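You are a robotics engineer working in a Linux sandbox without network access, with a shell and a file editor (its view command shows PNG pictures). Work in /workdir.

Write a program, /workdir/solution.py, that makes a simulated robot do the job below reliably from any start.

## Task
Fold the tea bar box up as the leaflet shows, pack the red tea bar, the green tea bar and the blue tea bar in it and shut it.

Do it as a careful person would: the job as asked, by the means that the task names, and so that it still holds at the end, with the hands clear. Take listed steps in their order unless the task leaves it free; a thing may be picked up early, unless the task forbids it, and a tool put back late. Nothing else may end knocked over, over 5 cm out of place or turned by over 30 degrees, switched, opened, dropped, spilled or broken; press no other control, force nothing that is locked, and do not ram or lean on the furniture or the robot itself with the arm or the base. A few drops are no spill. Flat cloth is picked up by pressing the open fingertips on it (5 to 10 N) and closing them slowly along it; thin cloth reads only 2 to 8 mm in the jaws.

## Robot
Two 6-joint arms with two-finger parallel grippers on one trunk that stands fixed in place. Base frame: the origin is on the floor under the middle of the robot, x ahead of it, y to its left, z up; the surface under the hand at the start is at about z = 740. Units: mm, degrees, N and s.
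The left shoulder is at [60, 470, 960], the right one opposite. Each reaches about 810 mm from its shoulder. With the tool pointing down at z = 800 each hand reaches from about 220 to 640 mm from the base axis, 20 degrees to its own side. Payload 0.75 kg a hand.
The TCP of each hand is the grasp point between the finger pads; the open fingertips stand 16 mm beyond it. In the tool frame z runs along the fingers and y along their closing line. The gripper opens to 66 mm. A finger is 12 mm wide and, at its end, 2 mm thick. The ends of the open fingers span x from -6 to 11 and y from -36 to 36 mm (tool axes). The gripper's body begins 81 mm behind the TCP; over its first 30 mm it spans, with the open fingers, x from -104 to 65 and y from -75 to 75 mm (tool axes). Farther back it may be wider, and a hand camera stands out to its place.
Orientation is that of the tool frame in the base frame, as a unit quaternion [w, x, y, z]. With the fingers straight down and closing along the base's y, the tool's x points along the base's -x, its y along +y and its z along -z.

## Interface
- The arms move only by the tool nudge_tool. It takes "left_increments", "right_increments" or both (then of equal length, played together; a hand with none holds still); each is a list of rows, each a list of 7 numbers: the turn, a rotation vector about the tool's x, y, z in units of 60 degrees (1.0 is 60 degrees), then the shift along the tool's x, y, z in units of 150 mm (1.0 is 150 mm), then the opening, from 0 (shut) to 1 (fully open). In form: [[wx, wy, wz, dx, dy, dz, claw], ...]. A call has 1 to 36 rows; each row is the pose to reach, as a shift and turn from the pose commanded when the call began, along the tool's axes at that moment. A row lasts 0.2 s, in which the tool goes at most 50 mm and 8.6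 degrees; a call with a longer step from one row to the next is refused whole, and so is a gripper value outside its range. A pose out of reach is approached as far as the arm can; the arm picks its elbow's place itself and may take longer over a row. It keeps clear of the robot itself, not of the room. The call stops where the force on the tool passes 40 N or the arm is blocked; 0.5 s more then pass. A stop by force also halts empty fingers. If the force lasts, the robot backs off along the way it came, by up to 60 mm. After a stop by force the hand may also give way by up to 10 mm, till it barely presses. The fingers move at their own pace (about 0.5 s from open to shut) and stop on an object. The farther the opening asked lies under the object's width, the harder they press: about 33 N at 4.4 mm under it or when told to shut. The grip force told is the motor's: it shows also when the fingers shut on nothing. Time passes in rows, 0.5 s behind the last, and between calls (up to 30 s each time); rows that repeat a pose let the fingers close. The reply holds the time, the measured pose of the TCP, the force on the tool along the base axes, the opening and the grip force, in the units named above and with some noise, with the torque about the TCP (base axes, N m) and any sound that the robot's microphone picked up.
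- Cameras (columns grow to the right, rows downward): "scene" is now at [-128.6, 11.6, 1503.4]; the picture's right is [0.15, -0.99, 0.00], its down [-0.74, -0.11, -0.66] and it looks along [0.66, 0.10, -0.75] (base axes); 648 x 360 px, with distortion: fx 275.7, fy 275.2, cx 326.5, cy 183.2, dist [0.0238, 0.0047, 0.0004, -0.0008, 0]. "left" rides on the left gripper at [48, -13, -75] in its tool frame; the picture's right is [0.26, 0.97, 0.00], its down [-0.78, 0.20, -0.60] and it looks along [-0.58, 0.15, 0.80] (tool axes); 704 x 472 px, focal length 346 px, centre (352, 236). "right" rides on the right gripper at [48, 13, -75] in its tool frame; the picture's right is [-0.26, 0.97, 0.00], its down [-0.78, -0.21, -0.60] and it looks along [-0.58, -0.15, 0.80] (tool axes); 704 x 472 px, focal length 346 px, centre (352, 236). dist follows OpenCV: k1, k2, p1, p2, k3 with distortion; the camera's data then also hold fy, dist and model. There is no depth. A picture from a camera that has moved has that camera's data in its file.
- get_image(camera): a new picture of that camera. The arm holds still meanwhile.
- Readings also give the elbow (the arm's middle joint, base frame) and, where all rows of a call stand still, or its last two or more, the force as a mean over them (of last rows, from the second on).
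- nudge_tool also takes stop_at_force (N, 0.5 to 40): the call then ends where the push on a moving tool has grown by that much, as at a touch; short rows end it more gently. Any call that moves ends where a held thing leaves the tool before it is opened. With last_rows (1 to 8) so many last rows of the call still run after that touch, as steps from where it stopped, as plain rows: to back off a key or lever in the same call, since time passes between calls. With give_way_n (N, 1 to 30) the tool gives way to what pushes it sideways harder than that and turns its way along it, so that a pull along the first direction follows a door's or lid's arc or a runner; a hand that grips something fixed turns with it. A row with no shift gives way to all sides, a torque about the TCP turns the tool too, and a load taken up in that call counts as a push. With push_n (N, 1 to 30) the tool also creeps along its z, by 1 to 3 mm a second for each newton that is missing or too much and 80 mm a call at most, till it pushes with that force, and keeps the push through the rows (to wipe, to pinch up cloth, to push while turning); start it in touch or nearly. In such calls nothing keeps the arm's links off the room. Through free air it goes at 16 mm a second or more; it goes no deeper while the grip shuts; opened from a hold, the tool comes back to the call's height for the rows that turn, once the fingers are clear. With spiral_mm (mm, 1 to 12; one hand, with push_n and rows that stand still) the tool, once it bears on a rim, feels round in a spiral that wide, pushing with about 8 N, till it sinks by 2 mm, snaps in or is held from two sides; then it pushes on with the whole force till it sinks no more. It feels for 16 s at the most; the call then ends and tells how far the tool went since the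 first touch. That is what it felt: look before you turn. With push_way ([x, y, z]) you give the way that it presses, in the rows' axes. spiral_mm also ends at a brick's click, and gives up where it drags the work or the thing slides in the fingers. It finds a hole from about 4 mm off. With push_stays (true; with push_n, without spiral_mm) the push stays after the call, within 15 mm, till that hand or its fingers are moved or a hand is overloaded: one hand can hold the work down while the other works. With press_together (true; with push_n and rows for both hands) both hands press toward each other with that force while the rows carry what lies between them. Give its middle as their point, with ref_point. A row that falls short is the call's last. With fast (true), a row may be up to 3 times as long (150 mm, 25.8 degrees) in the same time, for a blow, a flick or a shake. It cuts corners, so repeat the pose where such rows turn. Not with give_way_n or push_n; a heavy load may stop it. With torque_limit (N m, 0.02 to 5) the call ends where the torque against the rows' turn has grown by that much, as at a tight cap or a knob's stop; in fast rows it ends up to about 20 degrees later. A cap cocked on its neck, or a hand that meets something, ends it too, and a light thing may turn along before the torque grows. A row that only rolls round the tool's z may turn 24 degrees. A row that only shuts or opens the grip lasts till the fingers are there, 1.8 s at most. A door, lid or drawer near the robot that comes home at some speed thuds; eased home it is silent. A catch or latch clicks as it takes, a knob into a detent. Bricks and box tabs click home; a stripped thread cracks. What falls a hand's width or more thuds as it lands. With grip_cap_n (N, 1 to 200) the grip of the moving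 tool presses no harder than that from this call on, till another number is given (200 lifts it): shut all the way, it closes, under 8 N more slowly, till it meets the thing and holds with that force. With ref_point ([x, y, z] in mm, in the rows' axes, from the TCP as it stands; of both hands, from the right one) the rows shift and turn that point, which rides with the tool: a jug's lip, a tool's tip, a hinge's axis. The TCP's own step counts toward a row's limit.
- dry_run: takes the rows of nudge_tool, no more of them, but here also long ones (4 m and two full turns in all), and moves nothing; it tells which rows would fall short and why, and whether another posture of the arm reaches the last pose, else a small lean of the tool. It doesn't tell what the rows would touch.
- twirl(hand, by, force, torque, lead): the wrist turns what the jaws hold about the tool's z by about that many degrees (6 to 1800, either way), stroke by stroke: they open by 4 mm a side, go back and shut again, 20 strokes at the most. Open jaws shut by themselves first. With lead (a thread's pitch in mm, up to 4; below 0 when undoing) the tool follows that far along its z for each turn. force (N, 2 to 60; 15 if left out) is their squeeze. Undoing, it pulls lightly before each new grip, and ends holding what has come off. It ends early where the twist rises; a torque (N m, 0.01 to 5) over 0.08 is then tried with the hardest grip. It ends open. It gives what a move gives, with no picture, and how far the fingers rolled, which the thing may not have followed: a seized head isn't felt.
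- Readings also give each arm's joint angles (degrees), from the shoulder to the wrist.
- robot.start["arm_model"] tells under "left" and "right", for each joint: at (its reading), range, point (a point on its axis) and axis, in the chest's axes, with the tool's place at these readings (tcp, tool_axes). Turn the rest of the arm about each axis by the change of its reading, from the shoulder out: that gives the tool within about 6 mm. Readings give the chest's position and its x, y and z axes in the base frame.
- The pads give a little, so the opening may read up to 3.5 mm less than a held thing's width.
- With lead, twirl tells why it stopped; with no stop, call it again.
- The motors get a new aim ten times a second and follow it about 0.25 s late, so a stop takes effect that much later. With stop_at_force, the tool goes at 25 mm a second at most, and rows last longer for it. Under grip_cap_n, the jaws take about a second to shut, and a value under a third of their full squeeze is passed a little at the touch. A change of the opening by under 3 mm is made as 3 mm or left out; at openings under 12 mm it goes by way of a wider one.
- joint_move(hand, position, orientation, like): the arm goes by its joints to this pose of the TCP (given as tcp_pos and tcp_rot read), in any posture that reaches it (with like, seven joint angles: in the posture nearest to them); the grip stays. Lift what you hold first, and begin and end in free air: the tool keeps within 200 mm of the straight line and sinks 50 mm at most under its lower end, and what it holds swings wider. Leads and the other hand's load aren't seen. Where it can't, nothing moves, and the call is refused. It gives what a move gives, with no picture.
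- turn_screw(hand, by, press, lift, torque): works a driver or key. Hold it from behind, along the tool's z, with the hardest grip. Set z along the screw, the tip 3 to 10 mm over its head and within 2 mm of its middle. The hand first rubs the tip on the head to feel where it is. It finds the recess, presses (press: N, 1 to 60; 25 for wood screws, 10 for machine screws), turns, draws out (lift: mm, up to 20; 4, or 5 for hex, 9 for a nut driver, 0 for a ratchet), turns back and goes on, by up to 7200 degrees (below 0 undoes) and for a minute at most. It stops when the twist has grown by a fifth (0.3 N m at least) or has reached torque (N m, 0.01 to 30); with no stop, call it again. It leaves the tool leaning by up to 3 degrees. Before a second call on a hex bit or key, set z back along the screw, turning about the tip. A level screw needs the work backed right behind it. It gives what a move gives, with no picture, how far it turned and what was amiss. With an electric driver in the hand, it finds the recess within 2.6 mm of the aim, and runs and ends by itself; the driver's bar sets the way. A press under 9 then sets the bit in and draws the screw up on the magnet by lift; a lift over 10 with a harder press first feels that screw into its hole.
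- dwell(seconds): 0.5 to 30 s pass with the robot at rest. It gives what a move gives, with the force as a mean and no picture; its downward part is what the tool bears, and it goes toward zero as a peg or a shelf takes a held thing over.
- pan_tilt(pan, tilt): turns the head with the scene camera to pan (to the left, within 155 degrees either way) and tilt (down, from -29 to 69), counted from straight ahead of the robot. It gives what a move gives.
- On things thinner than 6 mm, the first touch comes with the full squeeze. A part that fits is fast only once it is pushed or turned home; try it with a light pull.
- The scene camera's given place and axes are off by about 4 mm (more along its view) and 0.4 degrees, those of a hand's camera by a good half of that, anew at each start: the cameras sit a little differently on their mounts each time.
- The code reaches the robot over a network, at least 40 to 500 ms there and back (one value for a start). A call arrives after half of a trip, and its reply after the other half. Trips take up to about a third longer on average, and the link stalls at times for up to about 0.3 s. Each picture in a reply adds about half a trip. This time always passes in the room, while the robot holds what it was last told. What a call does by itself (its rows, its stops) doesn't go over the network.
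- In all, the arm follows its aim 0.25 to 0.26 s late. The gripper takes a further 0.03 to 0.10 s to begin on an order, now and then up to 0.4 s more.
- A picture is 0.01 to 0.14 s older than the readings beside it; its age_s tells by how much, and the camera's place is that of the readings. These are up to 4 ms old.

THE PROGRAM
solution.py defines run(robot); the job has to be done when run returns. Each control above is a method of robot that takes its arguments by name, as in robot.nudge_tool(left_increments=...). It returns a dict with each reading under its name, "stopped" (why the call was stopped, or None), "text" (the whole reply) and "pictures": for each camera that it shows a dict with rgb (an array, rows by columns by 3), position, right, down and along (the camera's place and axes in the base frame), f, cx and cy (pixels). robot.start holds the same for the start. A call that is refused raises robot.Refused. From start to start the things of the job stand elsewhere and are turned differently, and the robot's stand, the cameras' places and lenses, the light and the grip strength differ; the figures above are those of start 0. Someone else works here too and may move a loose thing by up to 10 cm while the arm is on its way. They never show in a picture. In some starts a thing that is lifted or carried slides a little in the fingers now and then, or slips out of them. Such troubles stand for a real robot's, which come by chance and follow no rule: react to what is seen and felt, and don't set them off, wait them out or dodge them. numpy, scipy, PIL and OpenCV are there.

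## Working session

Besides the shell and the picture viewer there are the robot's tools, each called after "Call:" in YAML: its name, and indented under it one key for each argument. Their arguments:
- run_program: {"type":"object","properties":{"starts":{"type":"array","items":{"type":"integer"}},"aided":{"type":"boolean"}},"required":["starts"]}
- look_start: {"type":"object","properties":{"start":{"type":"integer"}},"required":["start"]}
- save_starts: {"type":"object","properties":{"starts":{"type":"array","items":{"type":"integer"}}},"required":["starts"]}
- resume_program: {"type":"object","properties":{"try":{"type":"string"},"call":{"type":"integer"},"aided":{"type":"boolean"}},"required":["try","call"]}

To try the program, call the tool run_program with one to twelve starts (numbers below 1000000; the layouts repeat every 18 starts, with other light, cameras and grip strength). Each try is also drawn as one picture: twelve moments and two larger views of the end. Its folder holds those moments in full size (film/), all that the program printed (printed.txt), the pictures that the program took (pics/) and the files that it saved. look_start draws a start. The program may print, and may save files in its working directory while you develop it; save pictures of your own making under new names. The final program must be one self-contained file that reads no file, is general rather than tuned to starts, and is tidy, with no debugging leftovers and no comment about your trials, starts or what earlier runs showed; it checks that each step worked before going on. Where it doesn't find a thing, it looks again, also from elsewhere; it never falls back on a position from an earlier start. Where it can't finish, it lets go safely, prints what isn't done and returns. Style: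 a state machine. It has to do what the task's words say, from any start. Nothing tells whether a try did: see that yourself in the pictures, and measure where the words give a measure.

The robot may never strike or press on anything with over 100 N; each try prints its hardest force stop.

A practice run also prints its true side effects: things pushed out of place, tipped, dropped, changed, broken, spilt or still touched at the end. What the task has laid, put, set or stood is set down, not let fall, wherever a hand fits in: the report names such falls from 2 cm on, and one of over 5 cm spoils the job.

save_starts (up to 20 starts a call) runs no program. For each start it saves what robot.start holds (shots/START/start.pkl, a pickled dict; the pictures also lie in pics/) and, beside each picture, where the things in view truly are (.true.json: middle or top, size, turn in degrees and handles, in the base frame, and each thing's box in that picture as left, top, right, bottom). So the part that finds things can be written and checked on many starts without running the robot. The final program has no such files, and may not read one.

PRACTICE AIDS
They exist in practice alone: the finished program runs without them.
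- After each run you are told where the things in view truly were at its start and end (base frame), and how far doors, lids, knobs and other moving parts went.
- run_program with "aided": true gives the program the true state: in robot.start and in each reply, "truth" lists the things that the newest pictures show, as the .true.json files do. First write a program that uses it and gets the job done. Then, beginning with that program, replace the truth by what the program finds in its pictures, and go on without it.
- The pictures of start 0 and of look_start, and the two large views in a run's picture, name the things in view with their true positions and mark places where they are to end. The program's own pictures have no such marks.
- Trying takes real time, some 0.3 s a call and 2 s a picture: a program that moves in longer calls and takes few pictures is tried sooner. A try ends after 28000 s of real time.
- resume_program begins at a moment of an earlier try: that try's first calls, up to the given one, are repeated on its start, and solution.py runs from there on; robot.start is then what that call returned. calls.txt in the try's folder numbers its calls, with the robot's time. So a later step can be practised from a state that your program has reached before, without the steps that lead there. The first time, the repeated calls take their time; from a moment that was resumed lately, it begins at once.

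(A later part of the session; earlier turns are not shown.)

```bash
cd /workdir; wc -l src/*.py; cat dev/mk.sh; cat src/a_motion.py
```

```text
  357 src/a_motion.py
  171 src/b_things.py
  348 src/c_vision.py
  204 src/d_hands.py
  693 src/e_job.py
 1773 total
#!/bin/sh
# mk.sh [final | RUN_startN CALL] ; env STOP=state
cd /workdir
if [ "$1" = final ]; then cat src/[a-e]_*.py > solution.py; else
(cat src/[a-e]_*.py; echo "STOP='$STOP'; MAXFAIL=${MAXFAIL:-9}; HELP=${HELP:-0}"; if [ -n "$1" ]; then python3 -c "import glob;print('STATE=',repr(open(glob.glob('runs/$1*/state$2.pkl')[0],'rb').read()))"; else echo STATE=None; fi; cat dev/wrap.py; [ -n "$EXTRA" ] && cat $EXTRA) > solution.py; fi
python3 -m py_compile solution.py
"""Folds the tea bar box, packs the three tea bars in it and shuts it.

The program fits a model of the box to its pictures. That tells where the box lies, how far each crease is folded
and, at the outset, by how much the arms and cameras are off. A state machine (Job) takes the box through the
leaflet's steps, looks at it after each, and repeats a step that has not worked. Lengths are in mm, angles in degrees.
"""
import re
from collections import Counter, namedtuple
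from contextlib import suppress

import cv2
import numpy as np
from scipy.ndimage import binary_fill_holes, gaussian_filter1d
from scipy.spatial.transform import Rotation

HANDS = ("left", "right")
TABLE_Z = 740.0
X, Y, Z = np.eye(3)
FULL_OPENING = 66.0
TIP = 16.0


class Trouble(Exception):
    """A step did not go as it should."""


# ------------------------------------------------------------------ poses

def vec(*v):
    return np.array(v, float)


def unit(v):
    v = np.asarray(v, float)
    return v / np.linalg.norm(v)


def sin(degrees):
    return np.sin(np.radians(degrees))


def cos(degrees):
    return np.cos(np.radians(degrees))


def heading(degrees):
    return vec(cos(degrees), sin(degrees))


def turn(v):
    """Rotation matrix of a rotation vector given in degrees."""
    x, y, z = v
    a = (x * x + y * y + z * z) ** 0.5
    if a < 1e-10:
        return np.eye(3)
    k = np.array([[0, -z, y], [z, 0, -x], [-y, x, 0]]) / a
    return np.eye(3) + sin(a) * k + (1 - cos(a)) * k @ k


def turn_of(R):
    """Rotation vector, in degrees, of a rotation matrix."""
    return np.degrees(cv2.Rodrigues(np.ascontiguousarray(R))[0].ravel()) if np.trace(R) < 2.99 \
        else np.degrees([R[2, 1] - R[1, 2], R[0, 2] - R[2, 0], R[1, 0] - R[0, 1]]) / 2


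class Pose:
    """A rigid placement."""

    def __init__(self, p=(0, 0, 0), R=None):
        self.p = np.array(p, float)
        self.R = np.eye(3) if R is None else R

    def __matmul__(self, other):
        if isinstance(other, Pose):
            return Pose(self.p + self.R @ other.p, self.R @ other.R)
        return np.asarray(other, float) @ self.R.T + self.p

    def inverse(self):
        return Pose(-self.R.T @ self.p, self.R.T)

    def shifted(self, d):
        return Pose(self.p + d, self.R)


def tool_axes(along, closing):
    """Tool orientation with the fingers along one direction and the closing line nearest to another."""
    z = unit(along)
    y = unit(closing - z * np.dot(closing, z))
    return np.array([np.cross(y, z), y, z]).T


def lying(place, height=TABLE_Z):
    """The frame of a thing that lies flat at a place given as x, y and yaw."""
    return Pose([*place[:2], height], turn(Z * place[2]))


# ------------------------------------------------------------------ arms

Step = namedtuple("Step", "q way command opening")


class Arm:
    """Kinematics of one arm, with its calibration and its joints' sag and friction."""

    JOINTS = [0, 1, 3, 4, 5, 6]
    EASY = np.array([45, 40, 60, 0, 70, 50])  # a posture in the middle of the work
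    GIVE = np.array([0.5, 0.2, 0.25, 1.2, 0.35, 0.0])  # degrees per N m

    def __init__(self, start, hand):
        self.hand = hand
        self.side = s = 1 if hand == "left" else -1
        self.range = np.array(start["arm_model"][hand]["range"])[self.JOINTS]
        self.points = np.array([[60, 470 * s, 912], [60, 470 * s, 960], [119.55, 470 * s, 1260],
                                [119.55, 470 * s, 1460], [119.55, 470 * s, 1560], [119.55, 470 * s, 1664.7]])
        self.axes = np.array([-s * Z, Y, Y, -s * Z, Y, -s * Z])
        self.tcp = vec(119.55, 470 * s, 1759.75)
        self.offset = np.zeros(6)
        self.lag = np.zeros((2, 6))
        self.opening = FULL_OPENING
        self.push = np.zeros(3)
        self.strain = np.zeros(6)
        self.take_reading(start)
        self.lose_track()

    def lose_track(self):
        """After a stop the commanded pose is not known: this guesses it from the readings."""
        self.aim, self.way, self.adrift = self.q.copy(), np.zeros(6), True
        self.command = self.command_for(self.q, self.way, -self.force)

    def forward(self, q, jacobian=False):
        R, t = np.eye(3), np.zeros(3)
        points, axes = np.empty((6, 3)), np.empty((6, 3))
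        for i in range(6):
            points[i], axes[i] = R @ self.points[i] + t, R @ self.axes[i]
            R = R @ turn(self.axes[i] * q[i])
            t = points[i] - R @ self.points[i]
        pose = Pose(R @ self.tcp + t, R)
        if jacobian:
            return pose, np.r_[np.radians(np.cross(axes, pose.p - points).T), axes.T]
        return pose

    def inverse(self, pose, near):
        """The joint angles for a pose that lie nearest to the given ones, or None if it is out of reach."""
        s, upper, fore, crook = self.side, np.hypot(59.55, 300), 300.0, np.degrees(np.arctan2(59.55, 300))
        x, y, z = pose.p - 199.75 * pose.R[:, 2] - self.points[1]
        bend = (x * x + y * y + z * z - upper ** 2 - fore ** 2) / (2 * upper * fore)
        if abs(bend) > 0.997:
            return None
        bend = np.degrees(np.arccos(bend))
        waist = np.degrees(np.arctan2(y, x))
        lean = np.degrees(np.arctan2(np.hypot(x, y), z) - np.arctan2(fore * sin(bend), upper + fore * cos(bend)))
        M = (turn(Z * waist) @ turn(Y * (lean + bend))).T @ pose.R
        best = None
        for flip in (1, -1):
            wrist = np.degrees([-s * np.arctan2(flip * M[1, 2], flip * M[0, 2]),
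                                flip * np.arccos(np.clip(M[2, 2], -1, 1)),
                                -s * np.arctan2(flip * M[2, 1], -flip * M[2, 0])])
            q = np.r_[-s * waist, lean - crook, bend + crook, wrist]
            if (q > self.range[:, 0] + 3).all() and (q < self.range[:, 1] - 3).all():
                if best is None or abs(q - near).sum() < abs(best - near).sum():
                    best = q
        return best

    def take_reading(self, reply):
        q = np.array(reply[self.hand + "_joint angles"])[self.JOINTS]
        now, J = self.forward(q, True)
        self.q = q + J[:3].T @ np.linalg.solve(J[:3] @ J[:3].T + 4 * np.eye(3), reply[self.hand + "_tcp_pos"] - now.p)
        self.force = np.array(reply[self.hand + "_force"])
        self.width = reply[self.hand + "_grip_width"]

    @property
    def pose(self):
        """Where the tool truly is."""
        return self.forward(self.q + self.offset)

    @property
    def target(self):
        """Where the tool is meant to be."""
        return self.forward(self.aim + self.offset)

    @property
    def miss(self):
        """From where the fingertips are meant to be to where they are."""
        return self.pose @ (TIP * Z) - self.target @ (TIP * Z)

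    def expected_lag(self, q, way):
        """By how much the joints come to rest off their command after moving the given ways."""
        reach = np.hypot(*(self.forward(q).p - self.points[0])[:2]) / 550
        sag = vec(0, 1.22 * reach, 0.55, 0.05, 0.15, 0)
        band = vec(0.28, 0.76 * reach ** 0.5, 0.45, 0.15, 0.15, 0.25)
        return sag - band * way + self.lag[0] * (1 - way) / 2 + self.lag[1] * (1 + way) / 2

    def learn_lag(self, before):
        """Corrects the expected lag by what was left over after a move through free air."""
        rest = self.q - self.aim
        for j in range(6):
            if (self.q[j] - before[j]) * self.way[j] > 0.1 and abs(rest[j]) < 1.5:
                self.lag[int(self.way[j] > 0), j] += (0.5 if j < 3 else 0.3) * rest[j]

    def command_for(self, q, way, push):
        """The pose to command so that the joints come to rest at q and the fingertips press with that push."""
        pose, J = self.forward(q, True)
        torque = (np.degrees(J[:3].T @ push) + J[3:].T @ np.cross(TIP * pose.R[:, 2], push)) / 1000
        return self.forward(q - self.expected_lag(q, way) + self.GIVE * torque + self.strain)

    def steps(self, poses, openings, pushes=None):
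        """The steps that take the tool through true poses."""
        q, way, height, steps, first = self.aim, self.way.copy(), self.target.p[2], [], None
        for pose, opening, self.push in zip(poses, openings, pushes or [self.push] * len(poses)):
            new = self.inverse(pose, q + self.offset)
            if new is None or abs(new - self.offset - q).max() > 60:
                raise Trouble(f"the {self.hand} hand can't reach {np.round(pose.p)}")
            new -= self.offset
            way = np.where(abs(new - q) > 0.01, np.sign(new - q), way)
            if self.push[2] < -1 and pose.p[2] < height + 1.5:
                way = np.where(abs(new - q) > 0.03, way, 0) * [1, 0, 1, 1, 1, 1] + [0, 1, 0, 0, 0, 0]
            q, height = new, pose.p[2]
            first = first or Step(self.aim, way, self.command_for(self.aim, way, self.push), self.opening)
            steps.append(Step(q, way, self.command_for(q, way, self.push), float(opening)))
        return [first] + steps

    def row(self, step):
        move = self.command.inverse() @ step.command
        return [*(turn_of(move.R) / 60).tolist(), *(move.p / 150).tolist(), step.opening / FULL_OPENING]


def blend(a, b, t, pivot=0 * Z):
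    """The pose at the share t of the way from a to b, with the tool point `pivot` going in a straight line."""
    R = turn(turn_of(b.R @ a.R.T) * t) @ a.R
    return Pose((a @ pivot) * (1 - t) + (b @ pivot) * t - R @ pivot, R)


def between(a, b, mm, degrees, pivot=0 * Z):
    """Evenly spaced poses from a to b, without a."""
    way = max(np.linalg.norm(b @ pivot - a @ pivot), np.linalg.norm(b.p - a.p))
    n = int(max(1, np.ceil(way / mm), np.ceil(np.linalg.norm(turn_of(b.R @ a.R.T)) / degrees)))
    return [blend(a, b, k / n, pivot) for k in range(1, n + 1)]


class Mover:
    """Plays paths of true tool poses on the robot."""

    def __init__(self, robot):
        self.robot = robot
        self.reply = robot.start
        self.clicks = 0
        self.holder = None
        self.carrying = False
        self.arms = {hand: Arm(robot.start, hand) for hand in HANDS}

    def note(self, reply):
        self.reply = reply
        self.clicks += reply["text"].count("click")
        for arm in self.arms.values():
            arm.take_reading(reply)

    def wait(self, seconds):
        self.note(self.robot.dwell(seconds=seconds))

    def jump(self, hand, pose):
        """Goes to a pose by the joints, which also makes the commanded pose known."""
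        arm = self.arms[hand]
        q = arm.inverse(pose, Arm.EASY)
        if q is None:
            raise Trouble(f"the {hand} hand can't reach {np.round(pose.p)}")
        q -= arm.offset
        way = np.where(abs(q - arm.q) > 0.3, np.sign(q - arm.q), 0)
        command = arm.forward(q - arm.expected_lag(q, way))
        x, y, z, w = Rotation.from_matrix(command.R).as_quat()
        self.note(self.robot.joint_move(hand=hand, position=command.p.tolist(), orientation=[w, x, y, z],
                                        like=np.insert(q, 2, 0).tolist()))
        arm.aim, arm.way, arm.command, arm.adrift = q, way, command, False

    def within_limits(self, steps, fast):
        """Splits the steps that are too long for one row."""
        limits = (120, 24) if fast else (47, 8.2)
        fine = {hand: [] for hand in steps}
        last = {hand: self.arms[hand].command for hand in steps}
        for row in zip(*steps.values()):
            row = dict(zip(steps, row))
            parts = max(len(between(last[hand], step.command, *limits)) for hand, step in row.items())
            for hand, step in row.items():
                fine[hand] += [step._replace(command=blend(last[hand], step.command, k / parts))
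                               for k in range(1, parts + 1)]
                last[hand] = step.command
        return fine

    def send(self, steps, **options):
        """Plays the steps of each hand, one a row; returns False if it ended because a carried thing left the jaws."""
        count = max(map(len, steps.values()))
        steps = {hand: path + path[-1:] * (count - len(path)) for hand, path in steps.items()}
        while all(steps.values()):
            steps = self.within_limits(steps, options.get("fast"))
            part = {hand: path[:36] for hand, path in steps.items()}
            rows = {hand + "_increments": [self.arms[hand].row(step) for step in part[hand]] for hand in part}
            self.note(self.robot.nudge_tool(**rows, **options))
            for hand in part:
                arm = self.arms[hand]
                arm.aim, arm.way, arm.command, arm.opening = part[hand][-1]
            stop, played = self.reply["stopped"] or ("out of reach" in self.reply["text"] and "out of reach"), 36
            if stop:
                self.recover(stop)
                if self.carrying:
                    return False
                played = int((re.findall(r"row (\d+)", stop) or [1])[0])
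            steps = {hand: path[played:] for hand, path in steps.items()}
        return True

    def recover(self, stop):
        """A stop ends the commands of both arms. After a harmless one, the hand that holds down presses again."""
        holds = {hand: arm.target for hand, arm in self.arms.items() if hand == self.holder}
        for arm in self.arms.values():
            arm.lose_track()
        if "held" not in stop:
            raise Trouble(stop)
        for hand, pose in holds.items():
            self.play(hand, [pose])

    def play(self, hand, poses, openings=None, pushes=None, free=False, **options):
        """Plays one pose a row; the hand that holds the work down braces it against the other's pushes."""
        arm, before = self.arms[hand], self.arms[hand].q
        openings = np.broadcast_to(arm.opening if openings is None else openings, len(poses))
        steps = {hand: arm.steps(poses, openings, pushes)}
        if self.holder not in (None, hand):
            other = self.arms[self.holder]
            braces = [vec(*-0.45 * push[:2], other.push[2]) for push in pushes or [arm.push] * len(poses)]
            if any((brace != other.push).any() for brace in braces):
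                steps[other.hand] = other.steps([other.target] * len(poses), [other.opening] * len(poses), braces)
        done = self.send(steps, **options)
        if free and done and not arm.adrift:
            arm.learn_lag(before)
        return done

    def settle(self, hand, within):
        """Trims a free hand onto its target, joint by joint."""
        arm = self.arms[hand]
        for _ in range(4):
            if np.linalg.norm(arm.miss) < within:
                return
            miss = arm.aim - arm.q
            way = np.where(abs(miss) > [0.06, 0.06, 0.08, 0.18, 0.18, 0.4], np.sign(miss), 0)
            self.send({hand: [Step(arm.aim, way, arm.command_for(arm.aim, way, arm.push), arm.opening)]})
            for j in np.flatnonzero(way):
                arm.lag[int(way[j] > 0), j] += 0.8 * np.clip(arm.q[j] - arm.aim[j], -0.5, 0.5)

    def stiffen(self, hand, limit):
        """Makes up for what a load has bent the joints by, as long as the force stays under the limit."""
        arm = self.arms[hand]
        if np.linalg.norm(arm.force) < limit:
            arm.strain = arm.strain + 0.8 * np.clip(arm.aim - arm.q, -1.2, 1.2)

    def go(self, hand, *poses, mm=30, degrees=7, opening=None, **options):
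        """Takes a hand through the poses on straight lines."""
        rows = [self.arms[hand].target]
        for pose in poses:
            rows += between(rows[-1], pose, mm, degrees, TIP * Z)
        return self.play(hand, rows[1:], opening, **options)
```

```bash
cd /workdir; cat src/b_things.py
```

```text
# ------------------------------------------------------------------ things

Panel = namedtuple("Panel", "parent hinge outward outline")
Contour = namedtuple("Contour", "owner points along outward")
CARD = 3.0
BAR = vec(85, 38, 18)


def mirrored(half):
    return half + [(-x, y) for x, y in half[::-1]]


def blank_panels():
    """The panels of the flat blank. x runs along the front wall, y from the front wall to the lid."""
    panels = {
        "base": Panel(None, None, None, mirrored([(86.5, -71.6), (86.5, 71.6)])),
        "front wall": Panel("base", (0, -71.6), -Y, mirrored([(87.5, -116.6), (87.5, -71.6)])),
        "wall top": Panel("front wall", (0, -116.6), -Y, mirrored([(83.5, -123.4), (83.5, -116.6)])),
        "inner wall": Panel("wall top", (0, -123.4), -Y, mirrored(
            [(30, -165.5), (32, -168.5), (62, -168.5), (64, -165.5), (80.5, -165.5), (83.5, -123.4)])),
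        "back wall": Panel("base", (0, 71.6), Y, mirrored([(86.5, 71.6), (86.5, 116.6)])),
        "lid": Panel("back wall", (0, 116.6), Y, mirrored([(82, 116.6), (82, 249.2)])),
        "flap": Panel("lid", (0, 249.2), Y, mirrored([(77.5, 249.2), (65, 286)])),
    }
    for end, s in (("near", -1), ("far", 1)):
        for name, parent, hinge, outward, outline in (
                (" side", "base", (86.5, 0), s * X, [(86.5, -68.2), (131.5, -68.2), (131.5, 68.2), (86.5, 68.2)]),
                (" front ear", end + " side", (109, -68.2), -Y,
                 [(89, -126), (120, -126), (130, -107), (130, -68.2), (89, -68.2)]),
                (" back ear", end + " side", (109, 68.2), Y,
                 [(89.6, 68.2), (130, 68.2), (130, 100), (120, 120.7), (89.6, 120.7)]),
                (" wing", "lid", (82, 183), s * X, [(82, 123.3), (89, 125), (96, 129.5), (103, 137), (111, 148),
                                                    (119, 163), (119, 229), (82, 243)])):
            outline = [(s * x, y) for x, y in outline][::s]
            panels[end + name] = Panel(parent, (s * hinge[0], hinge[1]), outward, outline)
    return panels


PANELS = blank_panels()


def spaced(a, b, gap=6.0):
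    """Points along a line, clear of its ends."""
    length = np.linalg.norm(b - a)
    return np.linspace(a, b, int(length / gap) + 2)[1:-1]


class Slabs:
    """A thing made of flat slabs, each a counterclockwise outline with a thickness and a frame."""

    def __init__(self, outlines, thickness):
        self.outlines = [np.c_[outline, np.zeros(len(outline))] for outline in outlines]
        self.thickness = thickness
        rim = [(k, point, unit(b - a)) for k, outline in enumerate(self.outlines)
               for a, b in zip(outline, np.roll(outline, -1, 0)) for point in spaced(a, b)]
        self.owner, self.points, self.along = map(np.array, zip(*rim))

    def contour(self, frames, eye):
        """The points of the slabs' edges that bound each slab as seen from the eye."""
        eyes = np.array([frame.inverse() @ eye for frame in frames])[self.owner]
        outward = np.cross(self.along, Z)
        facing = ((eyes - self.points) * outward).sum(1) > 0
        parts = []
        for seen, z, way in ((eyes[:, 2] > self.thickness, self.thickness, Z), (eyes[:, 2] < 0, 0, -Z)):
            edge = seen != facing
            parts.append((self.owner[edge], self.points[edge] + z * Z, self.along[edge], outward[edge] + way))
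        return Contour(*map(np.concatenate, zip(*parts)))

    def polygons(self, frames):
        """Polygons that together cover the slabs from any side."""
        for frame, outline in zip(frames, self.outlines):
            low, high = frame @ outline, frame @ (outline + self.thickness * Z)
            yield low
            yield high
            yield from np.stack([low, high, np.roll(high, 1, 0), np.roll(low, 1, 0)], 1)


class Box:
    """Where the box lies and how far each crease is folded."""

    shape = Slabs([panel.outline for panel in PANELS.values()], CARD)
    colour = "card"

    def __init__(self, place, angles=None):
        self.place = np.array(place, float)
        self.angles = dict(angles or dict.fromkeys(list(PANELS)[1:], 0.0))

    @property
    def pose(self):
        return lying(self.place)

    def panel_poses(self, angles=None):
        """For each panel, what takes points of the flat blank to where the panel has them."""
        poses = {"base": self.pose}
        for name, angle in {**self.angles, **(angles or {})}.items():
            panel = PANELS[name]
            poses[name] = poses[panel.parent]
            if angle:
                R, hinge = turn(vec(panel.outward[1], -panel.outward[0], 0) * angle), vec(*panel.hinge, CARD / 2)
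                poses[name] = poses[name] @ Pose(hinge - R @ hinge, R)
        return poses

    def frames(self):
        return list(self.panel_poses().values())

    def profile(self, names, angles, y, depth=0.0):
        """Where a line of the blank lies, out from and above the first of a run of creases, at those angles."""
        point = self.panel_poses(dict(zip(names, angles)))[names[-1]] @ vec(0, y, depth)
        return (self.crease(names[0]).inverse() @ point)[[0, 2]]

    def crease(self, name, along=0.0):
        """The frame of a crease: x out along the unfolded panel, y along the crease, z to the inner face."""
        panel = PANELS[name]
        R = np.array([panel.outward, np.cross(Z, panel.outward), Z]).T
        return self.panel_poses()[panel.parent] @ Pose(vec(*panel.hinge, 0) + R[:, 1] * along, R)


class Bar:
    """A tea bar that lies flat; x runs along it."""

    shape = Slabs([mirrored([(BAR[0] / 2, -BAR[1] / 2), (BAR[0] / 2, BAR[1] / 2)])], BAR[2])

    def __init__(self, colour, place, floor=TABLE_Z):
        self.colour, self.place, self.floor = colour, np.array(place, float), floor

    @property
    def pose(self):
        return lying(self.place, self.floor)

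    @property
    def corners(self):
        return self.pose @ self.shape.outlines[0]

    def is_hemmed_by(self, other):
        """Whether another bar lies where the fingers have to come down to grip this one."""
        fingers = self.pose @ np.array([(x, y, 0) for x in (-12, 0, 12) for y in (-37, -25, 25, 37)], float)
        return (abs(other.pose.inverse() @ fingers)[:, :2] < BAR[:2] / 2).all(1).any()

    def frames(self):
        return [self.pose]


class Fingers:
    """The ends of a hand's fully open fingers, as its own camera sees them."""

    colour = "dark"
    EDGES = (((7.95, 35.65, 16), (12.1, 44.05, -4), (1, 1, 0)),
             ((-1.75, 33, 16), (7.95, 33, 16), (0, -1, 1)),
             ((-1.75, 33, 16), (-8.9, 34.95, -4), (-1, -1, 0)))

    def __init__(self, view):
        self.view = view
        self.shape = self

    def frames(self):
        return [self.view.tool]

    @staticmethod
    def contour(frames, eye):
        edge = []
        for s in (1, -1):
            for a, b, outward in Fingers.EDGES:
                a, b, outward = np.array([a, b, outward]) * [1, s, 1]
                edge += [(0, point, unit(b - a), outward) for point in spaced(a, b, 2.0)]
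        return Contour(*map(np.array, zip(*edge)))

    @staticmethod
    def polygons(frames):
        return []
```

```bash
cd /workdir; cat src/c_vision.py
```

```text
# ------------------------------------------------------------------ seeing

Unknown = namedtuple("Unknown", "holder key expected spread")
Trace = namedtuple("Trace", "view thing owner points planes weight")

HEAD_TILT = 52
CLEAR_Y = -180.0  # the box is worked on to the left of this line
PLAN_STEP = 4.0
PLAN_X, PLAN_Y = np.arange(100, 840, PLAN_STEP), np.arange(-460, 800, PLAN_STEP)
PLAN = np.stack(np.meshgrid(PLAN_X, PLAN_Y, [TABLE_Z], indexing="ij"), -1)[:, :, 0]
WORK_TOP = (abs(PLAN[..., 0] - 450) < 200) & (abs(PLAN[..., 1] - 100) < 450)


def sample(image, pixels):
    """An image's values between its pixels; 0 outside it."""
    u, v = np.moveaxis(pixels.astype(np.float32), -1, 0)
    return cv2.remap(image.astype(np.float32), u, v, cv2.INTER_LINEAR).reshape(u.shape + image.shape[2:])


def painted(size, polygons):
    """A mask of the given polygons."""
    mask = np.zeros(size, np.uint8)
    for polygon in polygons:
        cv2.fillPoly(mask, [np.round(np.clip(polygon, -3000, 3000) * 8).astype(np.int32)], 1, shift=3)
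    return mask


def given_pose(picture):
    """Where a picture's data say that its camera was."""
    return Pose(picture["position"], turn(turn_of(np.array([picture[k] for k in ("right", "down", "along")]).T)))


class Camera:
    """What is known of a camera: how far it sits off its given place, and the table's tint in it."""

    def __init__(self, picture, arm=None):
        self.arm = arm
        self.seat = arm and arm.forward(arm.q).inverse() @ given_pose(picture)
        self.mount = np.zeros(6)
        self.tint = None

    def unknowns(self):
        """Its mount's turn and shift and, on an arm, the errors of the joint readings."""
        found = [Unknown(self.mount, k, 0, s) for k, s in enumerate([0.35] * 3 + [3.0] * 3)]
        if self.arm:
            found += [Unknown(self.arm.offset, k, 0, s) for k, s in enumerate([1.0, 0.6, 0.6, 2.5, 2.0, 3.0])]
        return found


class View:
    """One picture, with its pixels sorted by colour."""

    def __init__(self, camera, picture):
        self.camera, arm = camera, camera.arm
        self.focal = vec(picture["f"], picture.get("fy", picture["f"]))
        self.centre = vec(picture["cx"], picture["cy"]) - 0.5
        self.distortion = picture.get("dist")
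        self.given = given_pose(picture)
        self.q = arm and arm.inverse(self.given @ camera.seat.inverse(), arm.q)
        self.sort(cv2.GaussianBlur(picture["rgb"].astype(np.float32), (0, 0), 0.9 if arm else 0.6) + 4)

    def sort(self, rgb):
        """Sorts the pixels by their tint against the pale green of the table."""
        light, tint = rgb.mean(2), np.log(rgb[..., :2] / rgb[..., 1:])
        if self.camera.tint is None:
            top = sample(np.dstack([tint, light]), self.pixels(PLAN))[WORK_TOP]
            top = top[(top[:, 0] < 0.01) & (top[:, 2] > 0.6 * np.percentile(top[:, 2], 95))]
            self.camera.tint = np.median(top[:, :2], 0)
        red, yellow = np.moveaxis(tint - self.camera.tint, 2, 0)
        greyness, bright = 0.435 * red - 0.9 * yellow, np.percentile(light, 85)
        self.light = light
        self.masks = {
            "table": (abs(red - 0.02) < 0.13) & (abs(yellow) < 0.14) & (greyness < 0.12) & (light > 0.3 * bright),
            "card": (abs(red - 0.38) < 0.22) & (abs(greyness + 0.07) < 0.17) & (light > 0.22 * bright),
            "dark": light < 0.5 * bright,
        }
        print_size = np.ones((9, 9) if self.camera.arm else (3, 3))
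        for colour, mask in (("red", (red > 0.62) & (red > 6 * yellow + 0.3)),
                             ("green", (yellow - red > 0.26) & (red < -0.1)),
                             ("blue", (yellow + red < -0.22) & (yellow < -0.23))):
            mask = (mask & (light > 0.18 * bright)).astype(np.uint8)
            self.masks[colour] = binary_fill_holes(cv2.morphologyEx(mask, cv2.MORPH_CLOSE, print_size))
        self.greenness = rgb[..., 1] * np.exp(self.camera.tint[0] + 0.31) - rgb[..., 0]

    @property
    def tool(self):
        return self.camera.arm.forward(self.q + self.camera.arm.offset)

    @property
    def pose(self):
        mount = Pose(self.camera.mount[3:], turn(self.camera.mount[:3]))
        return self.tool @ mount @ self.camera.seat if self.camera.arm else self.given @ mount

    def pixels(self, points):
        local = self.pose.inverse() @ points
        p = np.clip(local[..., :2] / np.maximum(local[..., 2:], 1.0), -4, 4)
        if self.distortion is not None:
            k1, k2, p1, p2, k3 = self.distortion
            r, xy = (p * p).sum(-1, keepdims=True), p.prod(-1, keepdims=True)
            p = p * (1 + r * (k1 + r * (k2 + r * k3))) + 2 * xy * [p1, p2] + (r + 2 * p * p) * [p2, p1]
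        return p * self.focal + self.centre

    def plan(self, image, height=0.0):
        """An image as seen from straight above, for things at that height over the table."""
        return sample(image, self.pixels(PLAN + height * Z))

    def shadow(self, thing):
        """The polygons of the table that a thing hides."""
        eye = self.pose.p
        for polygon in thing.shape.polygons(thing.frames()):
            yield (eye + (polygon - eye) * (eye[2] - TABLE_Z) / np.maximum(eye[2] - polygon[:, 2:], 10))[:, :2]

    def cover(self, thing):
        """The pixels that a thing should cover."""
        polygons = list(thing.shape.polygons(thing.frames()))
        if not polygons:
            return np.zeros(self.light.shape, np.uint8)
        ends = np.cumsum([len(polygon) for polygon in polygons])[:-1]
        return painted(self.light.shape, np.split(self.pixels(np.concatenate(polygons)), ends))

    def contrast(self, colour):
        """The pixels inside a thing of that colour, those around it, and an image that rises from one to the other."""
        if colour == "card":
            return self.masks["card"], self.masks["table"], self.greenness
        if colour == "dark":
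            return self.masks["dark"], ~self.masks["dark"], self.light
        inside = self.masks[colour]
        return inside, (self.masks["card"] | self.masks["table"]) & ~inside, 60.0 * ~inside

    def trace(self, thing, reach):
        """Pairs the points of a thing's outline with the edges seen up to `reach` mm from them."""
        eye, frames = self.pose, thing.frames()
        owner, local, along, outward = thing.shape.contour(frames, eye.p)
        points = placed(frames, owner, local)
        along, outward = (placed(frames, owner, local + way) - points for way in (along, outward))
        across = np.cross(along, points - eye.p)
        across *= np.sign((across * outward).sum(1, keepdims=True)) / np.linalg.norm(across, axis=1, keepdims=True)
        grain = np.linalg.norm(points - eye.p, axis=1, keepdims=True) / self.focal[0]
        step = np.minimum(grain / 2, 0.75)
        margin, count = 8, int(reach / np.median(step))
        offsets = np.arange(-count - margin, count + margin + 1) * step
        pixels = self.pixels(points[:, None] + across[:, None] * offsets[..., None])
        inside, around, image = self.contrast(thing.colour)
        rise = np.gradient(gaussian_filter1d(sample(image, pixels), 1.5), axis=1)[:, margin:-margin]
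        rise *= (sample(inside, pixels)[:, :-2 * margin] > 0.5) & (sample(around, pixels)[:, 2 * margin:] > 0.5)
        offsets = offsets[:, margin:-margin]
        best = np.argmax(rise * (1 - 0.5 * abs(offsets) / reach), 1)[:, None]
        seen = points + across * np.take_along_axis(offsets, best, 1)
        free = sample(self.cover(thing), self.pixels(points + across * np.maximum(5, 1.6 * grain))[None])[0] < 0.5
        good = free & (np.take_along_axis(rise, best, 1)[:, 0] > 1.0) & (abs(best[:, 0] - count) < count)
        planes = np.cross(along, seen - eye.p) @ eye.R
        planes /= np.linalg.norm(planes, axis=1, keepdims=True)
        return Trace(self, thing, owner[good], local[good], planes[good], 1 / (0.5 + 0.4 * grain[good, 0]))


def placed(frames, owner, points):
    """Points given in their owners' frames, in the base frame."""
    R, p = np.array([frame.R for frame in frames]), np.array([frame.p for frame in frames])
    return np.einsum("nij,nj->ni", R[owner], points) + p[owner]


def misses(traces):
    """How far each traced point lies from its edge, in units of the error to be expected."""
    eyes = {view: view.pose.inverse() for view in {trace.view for trace in traces}}
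    frames = {thing: thing.frames() for thing in {trace.thing for trace in traces}}
    return np.concatenate([((eyes[t.view] @ placed(frames[t.thing], t.owner, t.points)) * t.planes).sum(1) * t.weight
                           for t in traces])


def adjust(sightings, unknowns, reaches):
    """Changes the unknowns till the outlines of the things fit the views; returns how many points fit."""
    expected, spread = np.array([(u.expected, u.spread) for u in unknowns], float).T
    for reach in reaches:
        traces = [view.trace(thing, reach) for view, thing in sightings]
        now, off = np.array([u.holder[u.key] for u in unknowns]), misses(traces)
        slopes = []
        for u, value in zip(unknowns, now):
            u.holder[u.key] = value + 0.02
            slopes.append((misses(traces) - off) / 0.02)
            u.holder[u.key] = value
        slopes, change = np.array(slopes), np.zeros(len(now))
        for scale in np.geomspace(reach, max(reach / 8, 0.8), 8):
            weighted = slopes * 0.25 / (1 + ((off + change @ slopes) / scale) ** 2) * min(1, 6 / reach) ** 2
            change = np.linalg.solve(weighted @ slopes.T + np.diag(spread ** -2),
                                     (expected - now) / spread ** 2 - weighted @ off)
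        for u, value in zip(unknowns, now + change):
            u.holder[u.key] = value
    return int((abs(misses(traces)) < 1.5).sum())


def place_unknowns(thing, spread=30.0):
    return [Unknown(thing.place, k, thing.place[k], spread) for k in range(3)]


def search(view, thing, yaws, loyalty=0.0, within=np.inf):
    """Moves a thing to where on the table it best fits a view, with a bonus for staying; returns how well it fits."""
    inside, around, _ = view.contrast(thing.colour)
    half = int(1.5 * abs(thing.shape.points).max() / PLAN_STEP) + 8
    evidence = cv2.copyMakeBorder(view.plan(np.dstack([inside, around])), *[half] * 4, cv2.BORDER_CONSTANT)
    old = thing.place.copy()
    shift = np.linalg.norm(PLAN[..., :2] - old[:2], axis=2)
    best = 0, old
    for thing.place[2] in yaws:
        cover = painted((2 * half + 1,) * 2, [((polygon - thing.place[:2]) / PLAN_STEP + half)[:, ::-1]
                                              for polygon in view.shadow(thing)]).astype(np.float32)
        pattern = np.dstack([2 * cover - cv2.dilate(cover, np.ones((9, 9))), -cover]) / cover.sum()
        scores = cv2.matchTemplate(evidence, pattern, cv2.TM_CCORR) * (shift < within)
        scores += loyalty * (shift < 7) * (abs(thing.place[2] - old[2]) < 5)
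        _, score, _, (j, i) = cv2.minMaxLoc(scores)
        if score > best[0]:
            best = score, (PLAN_X[i], PLAN_Y[j], thing.place[2])
    thing.place[:] = best[1]
    return best[0]


def search_folds(views, box, choices):
    """Takes the one of the choices of angles with which the box covers the most card and the least table."""
    expected = dict(box.angles)
    evidence = [(view.masks["card"].astype(float) - view.masks["table"])
                * (np.linalg.norm(view.pose.p - box.pose.p) / view.focal[0]) ** 2 for view in views]

    def score(angles):
        box.angles.update(angles)
        return sum(e[view.cover(box) > 0].sum() for view, e in zip(views, evidence)) \
            - 3 * sum(abs(angle - expected[name]) for name, angle in angles.items())

    box.angles.update(max(choices, key=score))


def free_spot(view, bar, shoulder):
    """The cost of sliding a bar clear of the box's work place to where it can be taken, and that place."""
    def cells(points):
        return ((points[..., :2] - PLAN[0, 0, :2]) / PLAN_STEP)[..., ::-1]

    own = cv2.dilate(painted(PLAN.shape[:2], map(cells, view.shadow(bar))), np.ones((5, 5)))
    blocked = cv2.morphologyEx(((view.plan(view.masks["table"]) < 0.5) & (own == 0)).astype(np.float32),
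                               cv2.MORPH_OPEN, np.ones((3, 3)))
    corners = (bar.corners - bar.pose.p)[:, :2]
    foot = painted((45, 45), [corners[:, ::-1] / PLAN_STEP + 22]).astype(np.float32)
    touching, crowding = (cv2.filter2D(blocked, -1, cv2.dilate(foot, np.ones((k, k)))) for k in (3, 15))
    goals = PLAN[::2, ::2, :2].reshape(-1, 2)
    goals = goals[(goals[:, 0] > 290) & (goals[:, 1] + corners[:, 1].max() < CLEAR_Y - 18)
                  & (abs(np.linalg.norm(goals - shoulder[:2], axis=1) - 430) < 115)]
    ways = cells(np.linspace(bar.place[:2], goals, 20))
    length = np.linalg.norm(goals - bar.place[:2], axis=1)
    cost = length * (1 + 0.5 * sample(touching, ways).mean(0)) + 6 * sample(crowding, ways[-1:])[0]
    return cost.min() - length[cost.argmin()], vec(*goals[cost.argmin()], bar.place[2])


class Eyes:
    """Takes the pictures and keeps what they have shown."""

    def __init__(self, robot, arms):
        self.robot = robot
        self.cameras = {name: Camera(robot.start["pictures"][name], arms.get(name)) for name in ("scene", *HANDS)}
        self.flat_sightings = []

    def look(self, name):
        return View(self.cameras[name], self.robot.get_image(camera=name)["pictures"][name])

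    def scene_views(self):
        """Views of the table with the head straight on and then, as long as more are asked for, turned aside."""
        yield self.look("scene")
        for pan in (25, -25):
            self.robot.pan_tilt(pan=pan, tilt=HEAD_TILT)
            view = self.look("scene")
            self.robot.pan_tilt(pan=0, tilt=HEAD_TILT)
            yield view

    def find_blank(self):
        """The flat blank, and the view that shows it."""
        for view in self.scene_views():
            box = Box([400, 50, 0])
            if search(view, box, range(-90, 91, 4)) > 0.3:
                adjust([(view, box)], place_unknowns(box), (12, 6, 4))
                return box, view
        raise Trouble("the flat box is not to be seen")

    def calibrate(self, box, views):
        """Fits the arms' and the cameras' errors to these and all earlier views of the flat blank."""
        blank = Box(box.place)
        self.flat_sightings += [(view, blank) for view in views]
        fingers = [(view, Fingers(view)) for view in views if view.camera.arm]
        known = {name: camera.unknowns() for name, camera in self.cameras.items()}
        places = [u for b in {b: 0 for _, b in self.flat_sightings} for u in place_unknowns(b)]
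        adjust(fingers, [u for hand in HANDS for u in known[hand][3:6]], (7, 3))
        if len(self.flat_sightings) == len(views):
            joints = [u for hand in HANDS for u in known[hand][6:]]
            adjust(self.flat_sightings, places + known["scene"] + joints, (45, 32, 22, 14, 9))
        adjust(self.flat_sightings + fingers, places + sum(known.values(), []), (6, 4, 3, 2))
        box.place[:] = blank.place
        for hand in HANDS:
            off = misses([view.trace(blank, 5) for view in views if view.camera is self.cameras[hand]])
            if (abs(off) < 1.5).sum() < max(60, 0.7 * len(off)):
                self.flat_sightings.clear()
                raise Trouble(f"the {hand} hand's pictures do not fit the flat box")

    def inspect(self, box, folds=(), hands=(), shapes=()):
        """Brings the box's place up to date, and its folds, of which those named may be far from what is expected:
        each by itself, or together as one of the given shapes."""
        views = [self.look(name) for name in ("scene", *hands)]
        expected, old = dict(box.angles), box.place.copy()
        searches = [[dict(zip(folds, shape)) for shape in shapes]] if len(shapes) else \
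            [[{name: angle} for angle in np.arange(expected[name] % 5 - 55, 125, 5)] for name in folds]
        for choices in searches:
            search_folds(views, box, choices)
        if search(views[0], box, old[2] + np.arange(-30, 31, 3), loyalty=0.04, within=190) < 0.2:
            box.place[:] = old
            raise Trouble("the box is not to be seen")
        if np.linalg.norm(box.place[:2] - old[:2]) < 7 and abs(box.place[2] - old[2]) < 5:
            box.place[:] = old
        else:
            box.angles.update(expected)
            for choices in searches:
                search_folds(views, box, choices)
        angles = [Unknown(box.angles, name, angle, 10 if name in folds else 3)
                  for name, angle in box.angles.items() if angle or name in folds]
        adjust([(view, box) for view in views], place_unknowns(box, 8) + angles, (9, 6, 4, 3))
        return views

    def find_bar(self, colour, views):
        """The bar of that colour as the first of the views that shows it has it, or None."""
        for view in views:
            bar = Bar(colour, [420, -200, 0])
            if search(view, bar, range(0, 180, 15)) > 0.1 and search(view, bar, range(0, 180, 6)) > 0.27:
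                adjust([(view, bar)], place_unknowns(bar), (12, 6, 4))
                return bar
        return None

    def confirm(self, bar, hand):
        """Brings a bar's place up to date from close by; returns whether it still lies about where it was seen.
        Glare on the wrapper can hide an end, so the place may change but little along the bar."""
        view, old = self.look(hand), bar.place.copy()
        if search(view, bar, old[2] + np.arange(-20, 21, 5), within=30) < 0.3:
            return False
        along = heading(bar.place[2])
        shift = (bar.place - old)[:2] @ along
        bar.place[:2] -= along * (shift - np.clip(shift, -4, 4))
        return adjust([(view, bar)], place_unknowns(bar, 10), (6, 4, 3)) > 12


def clutter_in(view):
    """The plan of what stands on the far part of the table besides the box and the bars."""
    other = ~np.any(list(view.masks.values()), 0)
    return cv2.morphologyEx((view.plan(other) > 0.5).astype(np.uint8), cv2.MORPH_OPEN, np.ones((5, 5))) \
        * (PLAN[..., 0] > 400)
```

```bash
cd /workdir; cat src/d_hands.py
```

```text
# ------------------------------------------------------------------ moves

PLATFORM = vec(165, 850)  # x and z of the front edge of the robot's own platform
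BODY = np.array([(x, y, -77) for x in (-32, 27) for y in (-75, 75)]
                + [(-104, y, -95) for y in (-26, 26)] + [(65, y, -66) for y in (-26, 26)], float)
PAD_X, PAD_HALF_WIDTH = 2.5, 6.0


def leaning(closing, x=0.0, y=0.0):
    """Tool orientation with the hand leaning toward +x and +y by those angles."""
    return tool_axes(-vec(sin(x) / cos(x), sin(y) / cos(y), 1), closing)


def fingertip(point, normal, axes, opening=0.0, finger=0):
    """The tool pose in which one fingertip (+1 or -1) or both (0) rest on a plane at a point."""
    middle = vec(PAD_X, finger * (opening / 2 + 1), TIP)
    half = vec(PAD_HALF_WIDTH, 1 if finger else opening / 2 + 2, 0)
    return Pose(point + normal * (abs(normal @ axes) @ half) - axes @ middle, axes)


class Across:
    """Tool poses that close across a crease, given by where a pad's end is, out from the crease and above it."""

    def __init__(self, frame, closing):
        self.frame = frame
        self.out = frame.R[:, 0]
        self.sense = 1 if self.out @ closing < 0 else -1

    def __call__(self, point, tilt, opening=0.0, outer=False, lean=0.0):
        """A tilt above 0 leans the hand in over the crease, a lean above 0 along it to the robot's left."""
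        R = turn(-X * lean * np.sign(self.frame.R[1, 1])) @ tool_axes([sin(tilt), 0, -cos(tilt)], -self.sense * X)
        pad = vec(PAD_X, self.sense * opening / (-2 if outer else 2), TIP)
        return self.frame @ Pose(vec(point[0], 0, point[1] + PAD_HALF_WIDTH * abs(sin(lean))) - R @ pad, R)

    def split(self, v):
        """A vector's parts out from the crease and up."""
        return (v @ self.frame.R)[[0, 2]]

    def towards(self, angle):
        """The direction of a panel that is folded by that angle."""
        return cos(angle) * self.out + sin(angle) * self.frame.R[:, 2]


class Hands(Mover):
    """The moves that the job's steps are made of."""

    def __init__(self, robot):
        super().__init__(robot)
        self.clutter = np.zeros(PLAN.shape[:2], np.uint8)

    def awkwardness(self, hand, pose):
        """What speaks against a pose; infinite if the arm can't well take it or the hand has no room there."""
        q = self.arms[hand].inverse(pose, Arm.EASY)
        body = pose @ BODY
        gap = np.linalg.norm(np.maximum(body[:, [0, 2]] - PLATFORM, 0), axis=1).min()
        if q is None or q[2] < 30 or q[4] < 14 or abs(q[5]) > 160 or gap < 18 or body[:, 2].min() < TABLE_Z + 22:
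            return np.inf
        cells = (body[None, :, :2] - PLAN[0, 0, :2])[..., ::-1] / PLAN_STEP
        return abs(q[5] - Arm.EASY[5]) / 20 + 2 * max(0, 46 - q[2]) + 10 * sample(self.clutter, cells).sum()

    def route(self, hand, *poses):
        """Rows through free air: the fingertips go straight, and the hand turns as its joints do."""
        arm = self.arms[hand]
        rows, q = [arm.target], arm.aim + arm.offset
        for pose in poses:
            new, tips = arm.inverse(pose, Arm.EASY), (rows[-1] @ (TIP * Z), pose @ (TIP * Z))
            if new is None:
                raise Trouble(f"the {hand} hand can't reach {np.round(pose.p)}")
            count = int(max(np.linalg.norm(tips[1] - tips[0]) / 50, abs(new - q).max() / 15)) + 1
            for t in np.arange(1, count + 1) / count:
                straight = arm.forward(q + (new - q) * t)
                row = straight.shifted(tips[0] + (tips[1] - tips[0]) * t - straight @ (TIP * Z))
                rows.append(straight if arm.inverse(row, q) is None else row)
            rows.append(pose)
            q = new
        return rows[1:]

    def anchor(self, hand):
        """In free air, makes the commanded pose known again after a stop."""
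        if self.arms[hand].adrift:
            self.jump(hand, self.arms[hand].target)

    def travel(self, hand, *poses, opening=None):
        self.anchor(hand)
        self.play(hand, self.route(hand, *poses), opening, free=True, fast=True)

    def approach(self, hand, pose, opening, back=60 * Z, via=(), within=2.0):
        """Comes to a pose from where `back` points, and trims the hand onto it."""
        self.anchor(hand)
        above, near = pose.shifted(back), pose.shifted(6 * unit(back))
        rows = self.route(hand, *via, above) + between(above, near, 25, 8) + between(near, pose, 4, 8)
        self.play(hand, rows, opening, free=True, fast=True)
        if np.linalg.norm(self.arms[hand].miss) > 12:
            raise Trouble(f"the {hand} hand met something on its way")
        self.settle(hand, within)

    def press(self, hand, pose, force, opening, above=60, via=()):
        """Sets the fingertips down and keeps them pressing."""
        arm = self.arms[hand]
        self.approach(hand, pose.shifted(5 * Z), opening, above * Z, via, 3)
        self.play(hand, [pose.shifted(z * Z) for z in (2.5, 0, -2, -1, 0)],
                  pushes=[-share * force * Z for share in (0, 0, 0, 0.4, 0.8)])
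        for _ in range(3):
            missing = force - arm.force[2]
            if abs(arm.miss[2]) > 6:
                raise Trouble(f"the {hand} hand did not touch down where it should")
            if abs(missing) < 3.5:
                break
            arm.push = arm.push - np.clip(0.8 * missing, -0.3 * force, 0.5 * force) * Z
            self.go(hand, pose)

    def lift(self, hand, height=75):
        """Stops pressing and takes the fingertips straight up to that height over the table."""
        arm = self.arms[hand]
        arm.push, arm.strain = np.zeros(3), np.zeros(6)
        if hand == self.holder:
            self.holder = None
        rise = TABLE_Z + height - (arm.target @ (TIP * Z))[2]
        if rise > 4:
            self.go(hand, arm.target.shifted(2 * Z), arm.target.shifted(rise * Z))

    def set_down(self, hand):
        """Lowers what a hand carries till it rests on something."""
        arm, self.carrying = self.arms[hand], False
        height = (arm.target @ (TIP * Z))[2] - TABLE_Z
        with suppress(Trouble):
            self.go(hand, arm.target.shifted((4 - height) * Z), mm=5, stop_at_force=8)

    def insist(self, hand, within, limit):
        """Works against a load till the hand is on its target or the force has reached the limit."""
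        arm = self.arms[hand]
        for _ in range(3):
            if np.linalg.norm(arm.miss) < within or np.linalg.norm(arm.force) > limit:
                break
            self.stiffen(hand, limit)
            self.play(hand, [arm.target])

    def follow(self, hand, poses, openings, chunk=3, within=2.5, limit=24):
        """Follows a path against a load, a few poses at a time."""
        openings = np.broadcast_to(openings, len(poses))
        for k in range(0, len(poses), chunk):
            self.play(hand, poses[k:k + chunk], openings[k:k + chunk])
            self.insist(hand, within, limit)
        self.arms[hand].strain = np.zeros(6)

    def drag_path(self, hand, thing, spots, goal, opening):
        """The easiest path on which the fingertips take a thing to the goal by one of its spots, or None."""
        move = goal - thing.place
        count = int(np.hypot(*move[:2]) / 18 + abs(move[2]) / 4) + 3
        frames = [lying(place) for place in np.linspace(thing.place, goal, count)]
        touches = [(abs(lean) / 2 + 20 * rank, fingertip(spot, Z, turn(Z * yaw) @ leaning(Y, lean), opening))
                   for rank, spot in enumerate(spots) for yaw in range(0, 360, 30)
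                   for lean in (-44, -37, -28, -15, 0, 15, 28, 37)]
        costs = [cost + sum(self.awkwardness(hand, frame @ touch) for frame in (frames[0], frames[-1]))
                 for cost, touch in touches]
        return [frame @ touches[np.argmin(costs)][1] for frame in frames] if min(costs) < np.inf else None

    def drag(self, paths, opening, force):
        """Presses the hands down at the start of their paths and slides what lies under them along."""
        steps = {}
        for hand, path in paths.items():
            if path is None:
                raise Trouble(f"the {hand} hand can't get at the thing")
            self.press(hand, path[0], force, opening)
        for hand, path in paths.items():
            arm, way = self.arms[hand], path[-1].p - path[0].p
            friction = 0.25 * force * way / max(np.linalg.norm(way), 20)
            steps[hand] = arm.steps(path[1:], [opening] * len(path), [arm.push + friction] * len(path))
        self.send(steps)
        for hand in paths:
            self.insist(hand, 4, 25)
        for hand in paths:
            self.lift(hand, 90)

    def lever(self, hand, across, length, top, force, tilt, opening, via=()):
        """Pushes a pad against the edge of a low panel, lifts the panel by that friction up to the angle `top` and
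        lets it down again. Returns whether the pad has stayed on the edge."""
        arm, out = self.arms[hand], across.out

        def at(angle, clear=0.0):
            return across(length * heading(angle) + [clear, 2 * sin(-tilt)], tilt, opening, outer=True)

        def caught(angle):
            return arm.force @ across.towards(angle) > 0.3 * force

        self.press(hand, at(0, 6), 14, opening, 15 if np.linalg.norm(arm.target.p - at(0).p) < 70 else 60, via)
        down, push = arm.push, 1.2 * force
        self.play(hand, [at(0, 4), at(0, 2)] + [at(0)] * 4,
                  pushes=[weight * down - share * push * out
                          for weight, share in zip((1, 1, 1, 1, 0.7, 0.45), (0.4, 0.8, 1, 1, 1, 1))])
        if caught(0):
            push += 1.2 * np.clip(force - arm.force @ out, -4, 8)
            angles = np.linspace(0, top, int(top / 8) + 2)[1:]
            self.play(hand, [at(0)] + [at(a) for a in angles],
                      pushes=[-push * out] + [-push * cos(a) * out - Z * max(0, force * sin(a) - 5) for a in angles])
        arm.push = np.zeros(3)
        if caught(top):
            self.play(hand, [at(top), at(top - 8, 7), at(top - 18, 10), at(18, 10)])
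            return True
        over = at(90, (arm.pose.p - at(90).p) @ out).shifted(10 * Z)
        self.play(hand, [over, over, at(90, length + 6).shifted(10 * Z)])
        return False
```

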